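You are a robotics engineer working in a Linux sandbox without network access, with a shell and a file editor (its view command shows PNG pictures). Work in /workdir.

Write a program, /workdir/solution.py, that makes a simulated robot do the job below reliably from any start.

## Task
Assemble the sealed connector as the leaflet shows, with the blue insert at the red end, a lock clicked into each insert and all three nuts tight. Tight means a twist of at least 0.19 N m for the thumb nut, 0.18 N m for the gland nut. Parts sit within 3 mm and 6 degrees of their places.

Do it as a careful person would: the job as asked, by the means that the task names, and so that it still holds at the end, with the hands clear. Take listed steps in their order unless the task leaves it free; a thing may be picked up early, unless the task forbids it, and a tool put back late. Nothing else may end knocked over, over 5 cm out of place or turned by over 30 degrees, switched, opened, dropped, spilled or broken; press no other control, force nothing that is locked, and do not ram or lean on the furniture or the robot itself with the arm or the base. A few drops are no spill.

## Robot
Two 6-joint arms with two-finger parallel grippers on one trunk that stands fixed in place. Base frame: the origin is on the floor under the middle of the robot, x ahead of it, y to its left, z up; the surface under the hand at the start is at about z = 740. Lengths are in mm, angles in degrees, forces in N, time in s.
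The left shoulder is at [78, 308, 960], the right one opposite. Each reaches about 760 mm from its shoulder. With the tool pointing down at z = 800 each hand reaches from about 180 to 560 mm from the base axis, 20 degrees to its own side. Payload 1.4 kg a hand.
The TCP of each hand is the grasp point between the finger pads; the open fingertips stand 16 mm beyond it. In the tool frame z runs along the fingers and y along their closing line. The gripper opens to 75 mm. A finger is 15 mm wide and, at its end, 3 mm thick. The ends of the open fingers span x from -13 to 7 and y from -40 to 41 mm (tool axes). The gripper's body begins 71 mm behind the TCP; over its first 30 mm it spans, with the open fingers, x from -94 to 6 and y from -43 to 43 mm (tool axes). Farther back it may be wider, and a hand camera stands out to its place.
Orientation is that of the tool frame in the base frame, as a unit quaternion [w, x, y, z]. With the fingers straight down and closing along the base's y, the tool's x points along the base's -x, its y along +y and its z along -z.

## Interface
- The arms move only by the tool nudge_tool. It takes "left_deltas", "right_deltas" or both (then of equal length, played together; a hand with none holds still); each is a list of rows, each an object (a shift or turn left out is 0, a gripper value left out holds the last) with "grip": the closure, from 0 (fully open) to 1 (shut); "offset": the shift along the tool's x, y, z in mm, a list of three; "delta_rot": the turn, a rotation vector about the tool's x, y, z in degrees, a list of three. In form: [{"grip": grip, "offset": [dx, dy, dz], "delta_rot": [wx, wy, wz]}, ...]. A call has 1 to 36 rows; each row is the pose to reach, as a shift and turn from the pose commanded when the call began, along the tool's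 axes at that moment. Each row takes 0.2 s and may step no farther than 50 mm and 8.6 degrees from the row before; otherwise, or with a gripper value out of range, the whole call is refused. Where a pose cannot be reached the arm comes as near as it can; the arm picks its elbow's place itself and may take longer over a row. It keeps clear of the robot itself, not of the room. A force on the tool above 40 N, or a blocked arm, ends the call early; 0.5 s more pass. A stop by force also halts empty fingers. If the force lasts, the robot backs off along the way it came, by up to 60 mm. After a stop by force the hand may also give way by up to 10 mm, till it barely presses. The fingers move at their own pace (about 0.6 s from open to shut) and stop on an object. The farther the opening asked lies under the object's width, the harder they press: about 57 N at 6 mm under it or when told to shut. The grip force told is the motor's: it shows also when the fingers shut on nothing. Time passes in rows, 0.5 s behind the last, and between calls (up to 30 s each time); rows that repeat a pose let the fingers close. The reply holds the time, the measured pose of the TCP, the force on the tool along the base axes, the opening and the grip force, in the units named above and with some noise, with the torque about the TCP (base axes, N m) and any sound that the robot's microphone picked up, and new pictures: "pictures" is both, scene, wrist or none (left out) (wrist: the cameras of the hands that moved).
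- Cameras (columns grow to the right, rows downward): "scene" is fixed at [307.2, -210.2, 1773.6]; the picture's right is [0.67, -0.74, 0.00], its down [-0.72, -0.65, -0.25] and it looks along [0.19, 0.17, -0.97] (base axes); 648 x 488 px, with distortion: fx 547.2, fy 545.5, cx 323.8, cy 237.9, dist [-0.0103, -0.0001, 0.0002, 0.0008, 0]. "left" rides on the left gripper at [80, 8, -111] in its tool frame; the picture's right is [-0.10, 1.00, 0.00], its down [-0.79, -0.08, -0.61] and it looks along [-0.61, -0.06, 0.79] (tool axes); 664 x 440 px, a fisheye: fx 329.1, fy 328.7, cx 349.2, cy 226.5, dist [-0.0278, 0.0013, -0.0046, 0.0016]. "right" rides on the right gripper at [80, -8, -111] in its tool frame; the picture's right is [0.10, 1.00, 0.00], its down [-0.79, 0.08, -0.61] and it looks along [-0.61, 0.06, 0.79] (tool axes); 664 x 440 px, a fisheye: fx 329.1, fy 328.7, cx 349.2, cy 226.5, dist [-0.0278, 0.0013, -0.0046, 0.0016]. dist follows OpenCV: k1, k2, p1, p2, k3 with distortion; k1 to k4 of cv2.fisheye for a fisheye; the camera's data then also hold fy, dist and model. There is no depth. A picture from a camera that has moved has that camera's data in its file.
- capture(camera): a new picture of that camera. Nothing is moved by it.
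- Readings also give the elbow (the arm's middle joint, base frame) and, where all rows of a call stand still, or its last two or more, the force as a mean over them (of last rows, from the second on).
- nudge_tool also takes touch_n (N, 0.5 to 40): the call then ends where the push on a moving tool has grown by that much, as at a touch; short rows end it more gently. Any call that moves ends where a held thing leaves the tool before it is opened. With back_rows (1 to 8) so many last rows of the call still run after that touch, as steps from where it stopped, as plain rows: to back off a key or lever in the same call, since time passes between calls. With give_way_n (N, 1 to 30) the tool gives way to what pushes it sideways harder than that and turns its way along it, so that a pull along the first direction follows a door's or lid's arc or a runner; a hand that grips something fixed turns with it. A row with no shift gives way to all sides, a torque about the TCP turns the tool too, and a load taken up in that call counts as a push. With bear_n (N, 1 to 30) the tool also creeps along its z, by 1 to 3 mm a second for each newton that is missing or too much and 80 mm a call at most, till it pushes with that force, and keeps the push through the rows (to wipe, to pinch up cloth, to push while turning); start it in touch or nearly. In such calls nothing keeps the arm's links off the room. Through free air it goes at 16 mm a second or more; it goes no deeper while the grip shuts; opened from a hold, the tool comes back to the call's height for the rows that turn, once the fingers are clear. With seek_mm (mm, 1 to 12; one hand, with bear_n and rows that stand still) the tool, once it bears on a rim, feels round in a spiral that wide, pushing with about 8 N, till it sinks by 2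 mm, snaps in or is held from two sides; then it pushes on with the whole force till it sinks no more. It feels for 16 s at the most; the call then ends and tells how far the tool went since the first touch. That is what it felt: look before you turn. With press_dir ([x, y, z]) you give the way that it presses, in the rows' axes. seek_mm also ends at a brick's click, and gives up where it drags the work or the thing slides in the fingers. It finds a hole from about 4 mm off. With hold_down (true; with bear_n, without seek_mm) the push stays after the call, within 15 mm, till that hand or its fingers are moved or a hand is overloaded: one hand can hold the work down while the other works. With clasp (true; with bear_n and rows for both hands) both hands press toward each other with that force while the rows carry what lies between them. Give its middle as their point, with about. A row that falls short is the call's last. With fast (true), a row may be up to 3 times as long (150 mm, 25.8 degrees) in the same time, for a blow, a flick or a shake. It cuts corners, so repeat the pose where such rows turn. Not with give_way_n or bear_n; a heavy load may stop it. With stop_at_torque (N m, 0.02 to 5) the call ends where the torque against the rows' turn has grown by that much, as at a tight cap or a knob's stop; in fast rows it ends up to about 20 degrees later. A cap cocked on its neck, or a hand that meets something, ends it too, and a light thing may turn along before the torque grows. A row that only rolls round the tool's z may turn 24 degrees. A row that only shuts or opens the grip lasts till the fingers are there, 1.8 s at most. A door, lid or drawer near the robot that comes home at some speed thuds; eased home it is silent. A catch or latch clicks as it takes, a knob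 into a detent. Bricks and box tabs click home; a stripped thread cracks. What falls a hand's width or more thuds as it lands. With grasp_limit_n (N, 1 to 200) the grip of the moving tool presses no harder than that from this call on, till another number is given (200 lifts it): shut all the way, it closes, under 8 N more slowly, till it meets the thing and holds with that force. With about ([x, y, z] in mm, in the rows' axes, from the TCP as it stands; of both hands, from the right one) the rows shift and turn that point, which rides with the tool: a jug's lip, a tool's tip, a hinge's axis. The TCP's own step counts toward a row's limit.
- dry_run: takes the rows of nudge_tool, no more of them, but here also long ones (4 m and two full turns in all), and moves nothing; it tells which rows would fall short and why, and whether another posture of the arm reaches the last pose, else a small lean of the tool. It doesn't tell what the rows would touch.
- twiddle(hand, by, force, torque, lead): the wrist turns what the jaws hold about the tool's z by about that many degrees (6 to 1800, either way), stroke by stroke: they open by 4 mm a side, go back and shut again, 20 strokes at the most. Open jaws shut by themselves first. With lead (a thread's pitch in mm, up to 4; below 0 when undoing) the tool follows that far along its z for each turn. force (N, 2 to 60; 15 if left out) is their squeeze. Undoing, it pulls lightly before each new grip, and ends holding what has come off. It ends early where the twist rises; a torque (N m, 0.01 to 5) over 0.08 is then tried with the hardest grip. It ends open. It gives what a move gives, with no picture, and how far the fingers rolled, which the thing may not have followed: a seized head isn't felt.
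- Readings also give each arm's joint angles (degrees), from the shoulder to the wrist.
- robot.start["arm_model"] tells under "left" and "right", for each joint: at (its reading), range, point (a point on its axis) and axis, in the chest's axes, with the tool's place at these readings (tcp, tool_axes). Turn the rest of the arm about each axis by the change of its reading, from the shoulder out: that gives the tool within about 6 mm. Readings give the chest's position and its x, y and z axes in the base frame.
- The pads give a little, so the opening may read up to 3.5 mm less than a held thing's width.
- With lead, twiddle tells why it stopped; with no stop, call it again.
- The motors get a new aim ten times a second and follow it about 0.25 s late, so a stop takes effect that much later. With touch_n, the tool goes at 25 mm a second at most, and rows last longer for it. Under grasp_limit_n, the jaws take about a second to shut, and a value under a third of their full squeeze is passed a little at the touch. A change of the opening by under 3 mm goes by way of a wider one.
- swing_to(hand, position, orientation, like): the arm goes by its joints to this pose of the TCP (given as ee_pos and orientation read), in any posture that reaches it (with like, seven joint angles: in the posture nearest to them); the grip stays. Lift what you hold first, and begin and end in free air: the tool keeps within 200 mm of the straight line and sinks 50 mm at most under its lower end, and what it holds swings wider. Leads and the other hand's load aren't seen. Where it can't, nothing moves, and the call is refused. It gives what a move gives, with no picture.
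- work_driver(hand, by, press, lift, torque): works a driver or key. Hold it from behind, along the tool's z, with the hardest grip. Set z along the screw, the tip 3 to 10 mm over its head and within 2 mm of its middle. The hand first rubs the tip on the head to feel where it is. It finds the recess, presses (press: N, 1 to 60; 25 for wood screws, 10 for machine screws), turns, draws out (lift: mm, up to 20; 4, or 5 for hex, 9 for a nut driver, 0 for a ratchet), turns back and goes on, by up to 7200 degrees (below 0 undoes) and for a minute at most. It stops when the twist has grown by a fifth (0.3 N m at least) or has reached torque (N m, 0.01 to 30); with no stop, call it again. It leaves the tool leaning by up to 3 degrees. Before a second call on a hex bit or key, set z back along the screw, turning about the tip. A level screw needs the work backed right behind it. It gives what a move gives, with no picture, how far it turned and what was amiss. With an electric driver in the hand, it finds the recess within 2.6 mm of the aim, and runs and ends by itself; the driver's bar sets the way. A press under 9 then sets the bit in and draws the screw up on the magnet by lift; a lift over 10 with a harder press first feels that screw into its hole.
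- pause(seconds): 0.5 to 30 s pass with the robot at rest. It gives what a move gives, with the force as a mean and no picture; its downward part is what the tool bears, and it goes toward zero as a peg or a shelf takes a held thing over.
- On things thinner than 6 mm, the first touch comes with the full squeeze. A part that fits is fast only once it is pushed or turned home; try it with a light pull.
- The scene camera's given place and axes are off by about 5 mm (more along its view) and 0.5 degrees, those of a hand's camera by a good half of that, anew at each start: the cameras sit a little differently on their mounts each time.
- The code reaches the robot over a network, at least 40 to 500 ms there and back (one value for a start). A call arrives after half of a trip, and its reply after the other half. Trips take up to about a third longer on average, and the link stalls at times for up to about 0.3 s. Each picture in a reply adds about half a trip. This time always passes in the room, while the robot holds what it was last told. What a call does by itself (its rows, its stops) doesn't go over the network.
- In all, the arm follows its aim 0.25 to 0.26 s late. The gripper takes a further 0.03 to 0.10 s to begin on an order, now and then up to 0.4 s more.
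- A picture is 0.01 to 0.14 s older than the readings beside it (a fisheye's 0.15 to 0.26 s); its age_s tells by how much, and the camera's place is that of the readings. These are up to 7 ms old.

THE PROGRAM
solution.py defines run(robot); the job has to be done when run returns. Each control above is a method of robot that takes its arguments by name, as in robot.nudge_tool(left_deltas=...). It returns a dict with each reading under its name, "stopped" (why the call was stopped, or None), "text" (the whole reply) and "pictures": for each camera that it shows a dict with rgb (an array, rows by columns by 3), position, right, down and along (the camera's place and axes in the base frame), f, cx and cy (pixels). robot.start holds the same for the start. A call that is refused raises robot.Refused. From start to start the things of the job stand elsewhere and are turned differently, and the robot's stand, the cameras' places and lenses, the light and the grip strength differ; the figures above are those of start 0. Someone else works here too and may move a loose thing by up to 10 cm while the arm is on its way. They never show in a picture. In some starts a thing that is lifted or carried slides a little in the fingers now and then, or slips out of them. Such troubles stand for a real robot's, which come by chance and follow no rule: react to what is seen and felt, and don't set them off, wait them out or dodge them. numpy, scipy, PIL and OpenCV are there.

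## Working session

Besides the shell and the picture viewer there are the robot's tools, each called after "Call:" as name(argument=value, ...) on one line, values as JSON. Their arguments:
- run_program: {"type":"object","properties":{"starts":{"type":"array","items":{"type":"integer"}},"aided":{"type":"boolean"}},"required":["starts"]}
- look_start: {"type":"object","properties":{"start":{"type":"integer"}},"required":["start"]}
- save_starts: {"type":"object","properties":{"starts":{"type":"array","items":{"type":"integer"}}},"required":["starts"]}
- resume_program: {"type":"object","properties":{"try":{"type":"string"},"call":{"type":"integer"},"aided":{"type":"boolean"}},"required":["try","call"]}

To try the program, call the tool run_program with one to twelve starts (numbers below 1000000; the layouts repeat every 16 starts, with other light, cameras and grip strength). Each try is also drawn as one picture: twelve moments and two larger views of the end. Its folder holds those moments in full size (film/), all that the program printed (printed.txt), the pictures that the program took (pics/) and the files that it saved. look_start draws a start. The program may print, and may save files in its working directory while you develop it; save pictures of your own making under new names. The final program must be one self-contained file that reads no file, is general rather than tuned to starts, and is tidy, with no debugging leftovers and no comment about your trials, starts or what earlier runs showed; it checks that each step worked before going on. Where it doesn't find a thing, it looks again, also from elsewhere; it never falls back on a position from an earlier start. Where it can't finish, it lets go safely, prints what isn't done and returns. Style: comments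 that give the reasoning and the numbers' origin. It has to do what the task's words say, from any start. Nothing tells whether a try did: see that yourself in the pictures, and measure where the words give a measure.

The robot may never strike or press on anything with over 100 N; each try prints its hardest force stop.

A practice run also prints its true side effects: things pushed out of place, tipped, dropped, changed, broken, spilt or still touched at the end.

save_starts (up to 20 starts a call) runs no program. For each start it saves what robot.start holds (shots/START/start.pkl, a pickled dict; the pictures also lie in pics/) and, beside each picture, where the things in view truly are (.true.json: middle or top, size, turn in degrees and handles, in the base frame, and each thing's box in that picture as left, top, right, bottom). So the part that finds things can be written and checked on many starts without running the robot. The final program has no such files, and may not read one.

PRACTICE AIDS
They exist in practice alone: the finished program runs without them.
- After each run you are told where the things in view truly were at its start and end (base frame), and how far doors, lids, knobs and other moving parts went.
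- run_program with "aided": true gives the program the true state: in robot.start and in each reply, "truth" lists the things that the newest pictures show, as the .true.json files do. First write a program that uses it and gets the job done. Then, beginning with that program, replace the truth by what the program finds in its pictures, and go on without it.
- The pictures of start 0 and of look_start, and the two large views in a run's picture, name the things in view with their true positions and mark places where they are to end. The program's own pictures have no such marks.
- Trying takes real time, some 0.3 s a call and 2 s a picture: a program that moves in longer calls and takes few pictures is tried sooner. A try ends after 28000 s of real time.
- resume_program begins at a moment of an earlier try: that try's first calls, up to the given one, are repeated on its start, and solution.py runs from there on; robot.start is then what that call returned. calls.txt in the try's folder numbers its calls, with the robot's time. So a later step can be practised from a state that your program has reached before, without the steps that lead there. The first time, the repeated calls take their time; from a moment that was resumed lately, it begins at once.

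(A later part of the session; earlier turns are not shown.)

```bash
cd /workdir && ls -la . src dev && cat src/a_geom.py src/b_arm.py
```

```text
.:
total 60
drwxr-xr-x  8 agent agent  4096 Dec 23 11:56 .
drwxr-xr-x 22 root  root   4096 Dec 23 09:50 ..
drwxr-xr-x  2 agent agent  4096 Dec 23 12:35 dev
drwxr-xr-x  2 agent agent  4096 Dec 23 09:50 pics
drwxr-xr-x 24 agent agent  4096 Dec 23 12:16 runs
drwxr-xr-x 18 agent agent  4096 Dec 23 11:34 shots
-rw-r--r--  1 agent agent 25885 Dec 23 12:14 solution.py
drwxr-xr-x  2 agent agent  4096 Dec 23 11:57 src
drwxr-xr-x  3 agent agent  4096 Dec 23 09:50 start0

dev:
total 184
drwxr-xr-x 2 agent agent  4096 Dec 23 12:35 .
drwxr-xr-x 8 agent agent  4096 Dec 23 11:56 ..
-rw-r--r-- 1 agent agent  4518 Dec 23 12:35 H.py
-rw-r--r-- 1 agent agent 24660 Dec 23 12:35 S.py
-rw-r--r-- 1 agent agent  2924 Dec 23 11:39 base.py
-rw-r--r-- 1 agent agent  3844 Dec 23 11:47 base2.py
-rw-r--r-- 1 agent agent   544 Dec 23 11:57 build.py
-rw-r--r-- 1 agent agent  2595 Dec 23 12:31 c1.py
-rw-r--r-- 1 agent agent  6182 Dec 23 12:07 cal.pkl
-rw-r--r-- 1 agent agent   982 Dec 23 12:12 conv.py
-rw-r--r-- 1 agent agent  1655 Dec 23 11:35 e1.py
-rw-r--r-- 1 agent agent  2164 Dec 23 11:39 e2.py
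-rw-r--r-- 1 agent agent  3350 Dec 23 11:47 e3.py
-rw-r--r-- 1 agent agent  1258 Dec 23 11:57 e4.py
-rw-r--r-- 1 agent agent  1774 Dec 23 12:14 e5.py
-rw-r--r-- 1 agent agent  1249 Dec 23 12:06 f1.py
-rw-r--r-- 1 agent agent  3586 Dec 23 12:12 f2.py
-rw-r--r-- 1 agent agent   753 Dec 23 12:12 f3.py
-rw-r--r-- 1 agent agent  1607 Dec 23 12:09 f4.py
-rw-r--r-- 1 agent agent   688 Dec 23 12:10 f5.py
-rw-r--r-- 1 agent agent   826 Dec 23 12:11 f6.py
-rw-r--r-- 1 agent agent  2799 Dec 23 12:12 f7.py
-rw-r--r-- 1 agent agent   831 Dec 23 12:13 f8.py
-rw-r--r-- 1 agent agent  1145 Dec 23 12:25 g1.py
-rw-r--r-- 1 agent agent   880 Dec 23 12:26 g2.py
-rw-r--r-- 1 agent agent  2277 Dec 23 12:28 g3.py
-rw-r--r-- 1 agent agent  1252 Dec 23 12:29 g4.py
-rw-r--r-- 1 agent agent   521 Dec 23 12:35 g5.py
-rw-r--r-- 1 agent agent  1499 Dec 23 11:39 kin0.py
-rw-r--r-- 1 agent agent  1378 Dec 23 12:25 parts0.py
-rw-r--r-- 1 agent agent   626 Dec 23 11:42 t1.py
-rw-r--r-- 1 agent agent  2326 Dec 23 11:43 t2.py
-rw-r--r-- 1 agent agent   927 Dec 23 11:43 t3.py
-rw-r--r-- 1 agent agent  1157 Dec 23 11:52 t4.py
-rw-r--r-- 1 agent agent  1079 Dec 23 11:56 t5.py
-rw-r--r-- 1 agent agent   700 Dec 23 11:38 view.py
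-rw-r--r-- 1 agent agent  6697 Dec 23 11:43 vis0.py

src:
total 44
drwxr-xr-x 2 agent agent 4096 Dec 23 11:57 .
drwxr-xr-x 8 agent agent 4096 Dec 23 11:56 ..
-rw-r--r-- 1 agent agent 2450 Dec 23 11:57 a_geom.py
-rw-r--r-- 1 agent agent 7622 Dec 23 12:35 b_arm.py
-rw-r--r-- 1 agent agent 4916 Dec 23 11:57 c_model.py
-rw-r--r-- 1 agent agent 1532 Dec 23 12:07 d_parts.py
-rw-r--r-- 1 agent agent 6831 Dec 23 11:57 e_view.py
-rw-r--r-- 1 agent agent 1308 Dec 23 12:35 z_dbg.py
import itertools
import math

import cv2
import numpy as np
from scipy.optimize import least_squares
from scipy.spatial import ConvexHull

TABLE = 740.0   # height of the work surface in the base frame, from the task


class Setback(Exception):
    """A step did not work; the job looks again and tries once more."""


# ---------------------------------------------------------------- geometry
# Poses are 4 x 4 matrices; lengths are in mm and angles in degrees.

def rot(*vector):
    return cv2.Rodrigues(np.radians(np.array(vector, float).ravel()))[0]


def rotvec(R):
    """The rotation vector of R, by way of the quaternion, which stays exact near a half turn."""
    (a, b, c), (d, e, f), (g, h, i) = R[:3, :3]
    K = np.array([[1 + a + e + i, h - f, c - g, d - b], [h - f, 1 + a - e - i, b + d, c + g],
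                  [c - g, b + d, 1 - a + e - i, f + h], [d - b, c + g, f + h, 1 - a - e + i]])
    q = K[K.diagonal().argmax()]
    q = q if q[0] >= 0 else -q
    size = norm(q[1:])
    return q[1:] * (math.degrees(2 * math.atan2(size, q[0])) / max(size, 1e-12))


def norm(v):
    return math.sqrt(float(np.dot(v, v)))


def frame(R=None, p=(0, 0, 0)):
    T = np.eye(4)
    if R is not None:
        T[:3, :3] = R
    T[:3, 3] = p
    return T


def shift(x, y, z):
    return frame(None, (x, y, z))


def turn(x, y, z):
    return frame(rot(x, y, z))


def inv(T):
    return frame(T[:3, :3].T, -T[:3, :3].T @ T[:3, 3])


def apply(T, points):
    return np.asarray(points, float) @ T[:3, :3].T + T[:3, 3]


def twist(x):
    return frame(rot(x[3:]), x[:3])


def untwist(T):
    return np.r_[T[:3, 3], rotvec(T)]


def gap(A, B):
    """Distance and angle between two poses."""
    return norm(A[:3, 3] - B[:3, 3]), norm(rotvec(A[:3, :3].T @ B[:3, :3]))


def between(A, B, share):
    R = A[:3, :3] @ rot(share * rotvec(A[:3, :3].T @ B[:3, :3]))
    return frame(R, A[:3, 3] + share * (B[:3, 3] - A[:3, 3]))


def raised(T, height):
    return shift(0, 0, height) @ T


def on_table(x, y, yaw):
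    return frame(rot(0, 0, yaw), (x, y, TABLE))


def heading(T):
    return math.degrees(math.atan2(T[1, 0], T[0, 0]))


def lean(T):
    return math.degrees(math.acos(min(1.0, max(-1.0, T[2, 2]))))


def downward(yaw, pitch=0.0, roll=0.0):
    """Tool orientation with the fingers down; a positive pitch points them away from the camera."""
    return rot(0, 0, yaw) @ rot(0, -pitch, 0) @ rot(roll, 0, 0) @ np.diag([-1.0, 1.0, -1.0])


# ---------------------------------------------------------------- arms
# Link lengths, worked out from robot.start["arm_model"]: first axis to shoulder, upper arm,
# forearm, wrist link, and the TCP as seen from where the last two axes cross.
SHOULDER, UPPER_ARM, FOREARM, WRIST = 20.0, 264.0, 252.3, 74.0
TCP_OFFSET = np.array([44.0, 0.0, 166.3])
ELBOW_ZERO = 13.76   # the elbow's reading with the arm straight
JOINTS = [0, 1, 3, 4, 5, 6]   # the third of the seven readings is a dummy


class Arm:
    """One arm. Its poses are true ones: the readings, corrected by the errors that calibration finds.

    errors: six joint offsets, a shift of the whole arm, and a twist of the hand on its wrist.
    mount: the camera's pose in the hand.
    """

    def __init__(self, robot, side):
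        self.robot, self.side = robot, side
        self.sign = 1 if side == "right" else -1
        model = robot.start["arm_model"][side]
        self.base = np.array(robot.start["chest position"]) + [*model["point"][0][:2], 0.0]
        self.low, self.high = np.array(model["range"])[JOINTS].T
        self.correct(np.zeros(15))
        self.read(robot.start)
        self.aim = self.reading
        self.mount = inv(self.reading) @ camera_frame(robot.start["pictures"][side])

    def correct(self, errors):
        self.errors = errors
        self.before, self.after = shift(*errors[6:9]), twist(errors[9:])
        self.undo = inv(self.before), inv(self.after)

    def forward(self, q):
        s = self.sign
        T = frame(rot(0, 0, s * q[0]), self.base) @ frame(rot(0, q[1], 0), (SHOULDER, 0, 0))
        T = T @ frame(rot(0, q[2] - ELBOW_ZERO, 0), (0, 0, UPPER_ARM))
        T = T @ frame(rot(0, q[3] + ELBOW_ZERO, 0), (0, 0, FOREARM))
        T = T @ frame(rot(s * (q[4] - 90), 0, 0), (0, 0, WRIST))
        return T @ turn(0, 0, s * q[5]) @ frame(None, TCP_OFFSET)

    def inverse(self, T):
        """Joint angles for a tool pose (elbow up), and how much farther the arm could stretch."""
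        wx, wy, wz = T[:3, 3] - T[:3, :3] @ TCP_OFFSET - self.base
        (xx, _, zx), (xy, _, zy), (xz, _, zz) = T[:3, :3].tolist()
        swing = math.atan2(wy, wx)
        c, s = math.cos(swing), math.sin(swing)
        out = math.asin(max(-1.0, min(1.0, zy * c - zx * s)))
        link = math.atan2(zx * c + zy * s, zz) % math.tau
        r = math.hypot(wx, wy) - SHOULDER - WRIST * math.sin(link)
        h = wz - WRIST * math.cos(link)
        span = math.hypot(r, h)
        cosine = (span ** 2 - UPPER_ARM ** 2 - FOREARM ** 2) / (2 * UPPER_ARM * FOREARM)
        bend = math.acos(max(-1.0, min(1.0, cosine)))
        upper = math.atan2(r, h) - math.atan2(FOREARM * math.sin(bend),
                                              UPPER_ARM + FOREARM * math.cos(bend))
        roll = math.atan2((xy * c - xx * s) / max(math.cos(out), 1e-6),
                          (xx * c + xy * s) * math.cos(link) - xz * math.sin(link))
        q = np.degrees([self.sign * swing, upper, bend, link - upper - bend,
                        math.pi / 2 - self.sign * out, self.sign * roll])
        return q + [0, 0, ELBOW_ZERO, -ELBOW_ZERO, 0, 0], UPPER_ARM + FOREARM - span

    def place_of(self, q):
        """Where the hand truly is when the motors read q."""
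        return self.before @ self.forward(q + self.errors[:6]) @ self.after

    def joints(self, T):
        q, stretch = self.inverse(self.undo[0] @ T @ self.undo[1])
        return q - self.errors[:6], stretch

    def slack(self, T):
        """Least room left at T, in mm of stretch or degrees to a joint's end; below 0: no reach."""
        q, stretch = self.joints(T)
        return min(stretch, (q - self.low).min(), (self.high - q).min())

    def true_pose(self, reading):
        return self.place_of(self.inverse(reading)[0])

    def as_read(self, T):
        return self.forward(self.joints(T)[0])

    @property
    def pose(self):
        return self.true_pose(self.reading)

    def read(self, reply):
        w, x, y, z = reply[self.side + "_orientation"]
        size = math.sqrt(x * x + y * y + z * z)
        R = rot(np.array([x, y, z]) / size * math.degrees(2 * math.atan2(size, w)))
        self.reading = frame(R, reply[self.side + "_ee_pos"])
        self.opening = reply[self.side + "_grip_width"]
        self.force = np.array(reply.get(self.side + "_mean force", reply[self.side + "_wrist_force"]))
        self.reply = reply

    def send(self, poses, opening=None, look=False, **options):
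        """Play true poses as rows. Returns whether all were played to their end."""
        rows = []
        for T in poses:
            step = untwist(inv(self.aim) @ self.as_read(T))
            rows.append({"offset": step[:3].tolist(), "delta_rot": step[3:].tolist()})
            if opening is not None:
                rows[-1]["grip"] = float(np.clip(1 - opening / FULL_OPENING, 0, 1))
        if look:
            options["pictures"] = "wrist"
        self.read(self.robot.nudge_tool(**{self.side + "_deltas": rows}, **options))
        whole = not self.reply["stopped"] and "out of reach" not in self.reply["text"]
        log(self.side[0], len(rows), 'at', self.pose[:3, 3].round(1), 'err', untwist(inv(frame(None, poses[-1][:3, 3])) @ self.pose @ frame(poses[-1][:3, :3].T)).round(1), 'F', self.force.round(1), 'w', self.opening, {k: v for k, v in options.items() if k != 'pictures'} or '', extra(self.reply))  # DBG
        self.aim = self.as_read(poses[-1]) if whole else self.reading
        return whole

    def follow(self, poses, opening=None, look=False, **options):
        """Like send, for any number of poses. A picture lags by up to 0.26 s, so rest before it."""
        poses = list(poses) + [poses[-1]] * look
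        while len(poses) > 18:   # 18 rows of 8 degrees stay under a half turn
            if not self.send(poses[:18], opening, **options):
                return False
            poses = poses[18:]
        return self.send(poses, opening, look, **options)

    def line(self, T, pace=25.0, rest=0, **options):
        """Straight to T, by at most pace mm a row.

        Rows count from the last command, which friction and load keep a little off the hand.
        Counting from the reading instead carries that gap along, and so cancels it.
        """
        self.aim, start = self.reading, self.pose
        distance, angle = gap(start, T)
        count = max(1, math.ceil(max(distance / pace, angle / 7.0)))
        return self.follow([between(start, T, (i + 1) / count) for i in range(count)] + [T] * rest,
                           **options)

    def arc(self, A, B, pace=40.0):
        """Poses from A to B along a straight line in the joints, which is in reach throughout."""
        a, b = self.joints(A)[0], self.joints(B)[0]
        for count in itertools.count(max(1, math.ceil(gap(A, B)[0] / pace))):
            poses = [self.place_of(a + (b - a) * i / count) for i in range(count + 1)]
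            steps = np.array([gap(P, Q) for P, Q in zip(poses, poses[1:])])
            if (steps.max(0) <= (pace, 8.0)).all():
                return poses[1:]

    def stay(self, rows=1, **options):
        self.aim = self.reading
        return self.send([self.pose] * rows, **options)

    def picture(self):
        """What the hand's camera sees now: from the last reply if that holds it, else taken anew."""
        data = self.reply["pictures"].get(self.side) if self.reply is not self.robot.start else None
        if data is None:
            data = self.robot.capture(camera=self.side)["pictures"][self.side]
        view = View(data, self)
        keep(view, self)  # DBG
        return view
```

```bash
cd /workdir && cat src/c_model.py src/d_parts.py src/e_view.py src/z_dbg.py
```

```text
# ---------------------------------------------------------------- shapes

class Shape:
    """A rigid thing: convex solids that hide and collide, and the edges that a camera sees of it.

    solids: (planes, corners); points and tangents: samples along the edges;
    rounds: (pose, radius, height) of cylinders, whose outline depends on the view.
    """

    def __init__(self, solids=(), points=np.zeros((0, 3)), tangents=np.zeros((0, 3)), rounds=()):
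        self.solids, self.points, self.tangents = list(solids), points, tangents
        self.rounds = list(rounds)

    def __add__(self, other):
        return Shape(self.solids + other.solids, np.vstack([self.points, other.points]),
                     np.vstack([self.tangents, other.tangents]), self.rounds + other.rounds)

    def at(self, T):
        solids = [(planes @ inv(T), apply(T, corners)) for planes, corners in self.solids]
        return Shape(solids, apply(T, self.points), self.tangents @ T[:3, :3].T,
                     [(T @ C, radius, height) for C, radius, height in self.rounds])

    def body(self):
        return Shape(self.solids)

    @property
    def corners(self):
        return np.vstack([corners for _, corners in self.solids])

    def hides(self, points, eye, margin=-0.12):
        """Which points cannot be seen from eye. A negative margin keeps the shape's own edges."""
        hidden = np.zeros(len(points), bool)
        for planes, _ in self.solids:
            near = points @ planes[:, :3].T + (planes[:, 3] - margin)
            far = planes[:, :3] @ eye + (planes[:, 3] - margin)
            cross = near / (near - far + 1e-12)
            enter = np.where(near > 0, np.where(far > 0, 2.0, cross), 0.0).max(1)
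            leave = np.where((near <= 0) & (far > 0), cross, 1.0).min(1)
            hidden |= enter < leave
        return hidden

    def edges(self, eye):
        """Points and tangents of the edges that show from eye."""
        points, tangents = [self.points], [self.tangents]
        for C, radius, height in self.rounds:
            x, y, _ = apply(inv(C), eye)
            if math.hypot(x, y) > radius:
                half = math.acos(radius / math.hypot(x, y))
                for angle in math.atan2(y, x) + np.array([-half, half]):
                    foot = radius * np.array([math.cos(angle), math.sin(angle), 0.0])
                    side = path([foot, foot + [0, 0, height]]).at(C)
                    points.append(side.points)
                    tangents.append(side.tangents)
        points, tangents = np.vstack(points), np.vstack(tangents)
        seen = ~self.hides(points, eye)
        return points[seen], tangents[seen]

    def distance(self, points):
        """How far each point lies outside (a lower bound); negative inside."""
        far = np.full(len(points), np.inf)
        for planes, _ in self.solids:
            far = np.minimum(far, (points @ planes[:, :3].T + planes[:, 3]).max(1))
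        return far


def path(corners, closed=False, spacing=1.6):
    """Edges from corner to corner. Long ones are sampled more thinly, so that no edge rules."""
    corners = np.array(corners, float)
    points, tangents = [], []
    for a, b in zip(corners, np.roll(corners, -1, 0) if closed else corners[1:]):
        length = norm(b - a)
        count = max(1, round(min(length / spacing, 12 + length / (4 * spacing))))
        points.append(a + (np.arange(count)[:, None] + 0.5) / count * (b - a))
        tangents.append(np.tile((b - a) / length, (count, 1)))
    return Shape((), np.vstack(points), np.vstack(tangents))


def oblong(x, y, z):
    return [(-x, -y, z), (x, -y, z), (x, y, z), (-x, y, z)]


def hole(x, y, z):
    return path(oblong(x, y, z), closed=True)


def ring(radius, z):
    angles = np.linspace(0, math.tau, max(12, round(3.5 * radius)), endpoint=False)
    c, s = np.cos(angles), np.sin(angles)
    return Shape((), np.c_[radius * c, radius * s, 0 * c + z], np.c_[-s, c, 0 * c])


def solid(corners):
    corners = np.array(corners, float)
    return Shape([(np.unique(ConvexHull(corners).equations.round(6), axis=0), corners)])


def block(x, y, low, high, foot=True):
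    """A box of half widths x and y between two heights."""
    bottom, top = oblong(x, y, low), oblong(x, y, high)
    shape = solid(bottom + top) + path(top, closed=True)
    for a, b in zip(bottom, top):
        shape += path([a, b])
    return shape + path(bottom, closed=True) if foot else shape


def drum(radius, low, high, rims=True):
    angles = np.linspace(0, math.tau, 16, endpoint=False)
    shape = solid([(radius * math.cos(a), radius * math.sin(a), z) for a in angles for z in (low, high)])
    shape += Shape(rounds=[(shift(0, 0, low), radius, height := high - low)])
    return shape + ring(radius, low) + ring(radius, low + height) if rims else shape


def row_of(shape, places):
    return sum((shape.at(shift(x, 0, 0)) for x in places), Shape())


# The hand in its tool frame, from the task's figures and from the fingers' outline in pictures.
FULL_OPENING = 75.0
TIP = np.array([1.0, 0.0, 16.0])   # middle of the fingertips, which span x from -5 to 7


def fingers(opening):
    """Each finger is a triangular plate that thickens from 2.5 mm at its tip to 24 mm at its root."""
    return sum((shape.at(shift(0, side * opening / 2, 0)) for side, shape in FINGER.items()), Shape())


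FINGER = {side: solid([(x, side * y, z) for z, back, thick in ((16, -5, 2.5), (-8, -29, 7.5))
                       for x in (7, back) for y in (0, thick)])
          + solid([(x, side * y, z) for z, back, thick in ((-8, -29, 7.5), (-46, -68, 24), (-71, -90, 24))
                   for x in (7, back) for y in (0, thick)]) for side in (-1, 1)}
PALM = solid([(x, y, z) for x in (-94, 7) for y in (-43, 43) for z in (-58, -101)])


# What the camera sees of the fully open fingers: outer edge, back edge, inner edge of the tip, tip.
FINGER_OUTLINE = sum((path([(x, side * y, z) for x, y, z in edge], spacing=spacing) for side in (-1, 1)
                      for edge, spacing in (([(6.5, 41.4, 14), (6.5, 45.1, -7)], 1.6),
                                            ([(6.5, 46.9, -13), (6.5, 58.15, -40)], 1.6),
                                            ([(-9.5, 37.8, 12), (-45.5, 40.55, -24)], 1.6),
                                            ([(-3.5, 37.75, 16), (4.5, 37.7, 16)], 1.6),
                                            ([(7.1, 38.1, 16), (7.1, 39.5, 16)], 0.3))), Shape())

# ---------------------------------------------------------------- seeing

def camera_frame(data):
    u, _, v = np.linalg.svd(np.array([data["right"], data["down"], data["along"]], float).T)
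    return frame(u @ v, data["position"])


def lookup(image, uv):
    uv = np.ascontiguousarray(uv, np.float32)
    flat = uv.reshape(-1, uv.shape[-2], 2) if uv.ndim > 2 else uv[None]
    values = cv2.remap(image, flat, None, cv2.INTER_LINEAR, borderMode=cv2.BORDER_REPLICATE)
    return values.reshape(uv.shape[:-1] + image.shape[2:])


class View:
    """A picture of a hand's fisheye camera, with the place that it was taken from."""

    def __init__(self, data, arm):
        self.data, self.arm, self.reading = data, arm, arm.reading
        self.opening = arm.opening
        self.focal = np.array([data["f"], data["fy"]])
        self.centre = np.array([data["cx"], data["cy"]])
        self.lens = np.r_[1.0, data["dist"]][::-1]
        self.image = cv2.GaussianBlur(data["rgb"].astype(np.float32), (0, 0), 0.7)
        self.size = np.array(self.image.shape[1::-1])
        self.place()

    def place(self):
        self.hand = self.arm.true_pose(self.reading)
        self.camera = self.hand @ self.arm.mount
        self.eye = self.camera[:3, 3]
        self.gripper = (fingers(self.opening) + PALM).at(self.hand)

    def project(self, points):
        local = (points - self.eye) @ self.camera[:3, :3]
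        r = np.hypot(local[..., 0], local[..., 1]) + 1e-9
        angle = np.minimum(np.arctan2(r, local[..., 2]), 1.5)
        bent = angle * np.polyval(self.lens, angle * angle)
        return local[..., :2] * (bent / r)[..., None] * self.focal + self.centre

    def rays(self, uv):
        m = (np.asarray(uv, float) - self.centre) / self.focal
        bent = np.hypot(m[..., 0], m[..., 1]) + 1e-9
        angle = bent
        for _ in range(4):
            angle = bent / np.polyval(self.lens, angle * angle)
        local = np.concatenate([m * (np.sin(angle) / bent)[..., None], np.cos(angle)[..., None]], -1)
        return local @ self.camera[:3, :3].T

    def on_plane(self, uv, z):
        rays = self.rays(uv)
        return self.eye + rays * ((z - self.eye[2]) / np.minimum(rays[..., 2:], -0.05))

    def framed(self, uv, border=3):
        """Inside the picture and inside the lens's circle, which is about 345 px in radius."""
        inside = (uv > border).all(-1) & (uv < self.size - 1 - border).all(-1)
        return inside & (np.linalg.norm(uv - self.centre, axis=-1) < 335)

    def shows(self, points, others=Shape(), margin=1.0):
        seen = self.framed(self.project(points)) & ~self.gripper.hides(points, self.eye, margin)
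        return seen & ~others.hides(points, self.eye, 0.5)

    def normals(self, points, tangents):
        uv = self.project(points)
        along = self.project(points + 0.1 * tangents) - uv
        along /= np.linalg.norm(along, axis=-1, keepdims=True) + 1e-12
        return uv, along[..., ::-1] * [1, -1]

    def find_edges(self, uv, normals, window):
        """For each point, how far along its normal the likeliest edge lies (px), and its contrast."""
        steps = np.arange(-window - 1, window + 1.01, 0.5)
        along = normals[:, ::-1] * [1, -1]
        strip = sum(lookup(self.image, (uv + side * along)[:, None] + steps[:, None] * normals[:, None])
                    for side in (-1.3, 0.0, 1.3)) / 3
        slope = np.linalg.norm(strip[:, 2:] - strip[:, :-2], axis=2)
        contrast = slope / np.sqrt(strip[:, 1:-1].mean(2) + 10)   # grain grows with the root of the light
        steps = steps[2:-2]
        peak = (slope[:, 1:-1] >= slope[:, :-2]) & (slope[:, 1:-1] > slope[:, 2:])
        merit = peak * np.minimum(contrast[:, 1:-1], 1.5) * np.exp(-0.5 * (steps / (0.6 * window)) ** 2)
        best, rows = merit.argmax(1), np.arange(len(uv))
        a, b, c = (slope[rows, best + i] for i in range(3))
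        offset = steps[best] + np.clip(0.25 * (a - c) / np.minimum(a - 2 * b + c, -1e-6), -0.5, 0.5)
        return offset, contrast[rows, best + 1] * peak[rows, best]


FAINT = 0.25   # the least contrast that stands out of the grain


class Fit:
    """The pose at which a shape's edges lie on those of one or more pictures.

    spread: how far the pose may lie from prior (mm and degrees, along and about axes).
    score: the share of the visible edges that was found; seen: how many points were visible.
    """

    def __init__(self, views, shape, pose, spread, prior=None, axes=np.eye(3), others=Shape(),
                 windows=(5, 3.5, 2.5, 2, 1.5), margin=1.0):
        prior = pose if prior is None else prior
        stiff = np.diag(1 / np.array(spread, float) ** 2)
        pivot = shape.corners.mean(0) if shape.solids else shape.points.mean(0)
        for window in windows:
            centre = apply(pose, pivot)
            rows, misses, strength = [np.zeros((0, 6))], [np.zeros(0)], [np.zeros(0)]
            for view in views:
                points, tangents = shape.edges(apply(inv(pose), view.eye))
                points, tangents = apply(pose, points), tangents @ pose[:3, :3].T
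                seen = view.shows(points, others, margin) if margin else view.framed(view.project(points))
                if not seen.any():
                    continue
                points = points[seen]
                uv, normals = view.normals(points, tangents[seen])
                slope = np.stack([((view.project(points + 0.05 * axis) - uv) * normals).sum(1) / 0.05
                                  for axis in axes.T], 1)
                rows.append(np.c_[slope, np.radians(np.cross((points - centre) @ axes, slope))])
                miss, contrast = view.find_edges(uv, normals, window)
                misses.append(miss)
                strength.append(contrast)
            J, miss, contrast = np.vstack(rows), np.concatenate(misses), np.concatenate(strength)
            back = np.r_[(apply(prior, pivot) - centre) @ axes,
                         rotvec(prior[:3, :3] @ pose[:3, :3].T) @ axes]
            # Neighbouring samples err together, so each counts as if it were good to 1 px only.
            trust = np.clip(contrast / FAINT - 0.8, 0, 1)
            step = np.zeros(6)
            for _ in range(5):
                weight = trust / (1 + ((miss - J @ step) / (0.3 * window)) ** 2)
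                self.information = J.T @ (J * weight[:, None])
                step = np.linalg.solve(self.information + stiff, J.T @ (weight * miss) + stiff @ back)
            pose = shift(*centre + axes @ step[:3]) @ frame(rot(axes @ step[3:])) @ shift(*-centre) @ pose
        self.pose, self.pivot, self.seen = pose, pivot, len(miss)
        self.score = float((trust * (np.abs(miss - J @ step) < 0.8)).sum()) / max(self.seen, 12)
        self.doubt = np.sqrt(np.linalg.inv(self.information + stiff).diagonal())

import pickle, time, traceback, os
_out = open('out.txt', 'w') if not os.environ.get('OFFLINE') else None
_t0 = time.time(); _views = []; _calls = [0]
np.set_printoptions(suppress=True, linewidth=200)
def log(*a):
    print(f'[{_calls[0]}]', *a, file=_out, flush=True)
_plain = ('_ee_pos', '_orientation', '_wrist_force', '_ft_torque', '_grip_width', '_gripper_force', '_joint angles', '_elbow', 'chest ', 'time_s', 'mean force', 'joints allow')
def extra(r):
    return ' | '.join(l[:330] for l in r['text'].split('\n') if not any(k in l.split(':')[0] for k in _plain))
def keep(view, arm):
    d = dict(view.data); d['rgb'] = cv2.imencode('.png', d['rgb'])[1]
    log('view', len(_views))
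    _views.append(1)
    with open('views.pkl', 'ab') as f:
        pickle.dump(dict(data=d, side=arm.side, reading=arm.reading, opening=arm.opening, errors=arm.errors.copy(), mount=arm.mount.copy(), truth=arm.robot.truth, call=_calls[0]), f)
class Spy:
    def __init__(s, r):
        s.r = r; s.start = r.start; s.Refused = r.Refused; s.truth = r.start.get('truth')
        pickle.dump(r.start, open('start.pkl', 'wb'))
    def __getattr__(s, n):
        def f(**k):
            _calls[0] += 1
            r = getattr(s.r, n)(**k)
            s.truth = r.get('truth', s.truth)
            return r
        return f
```

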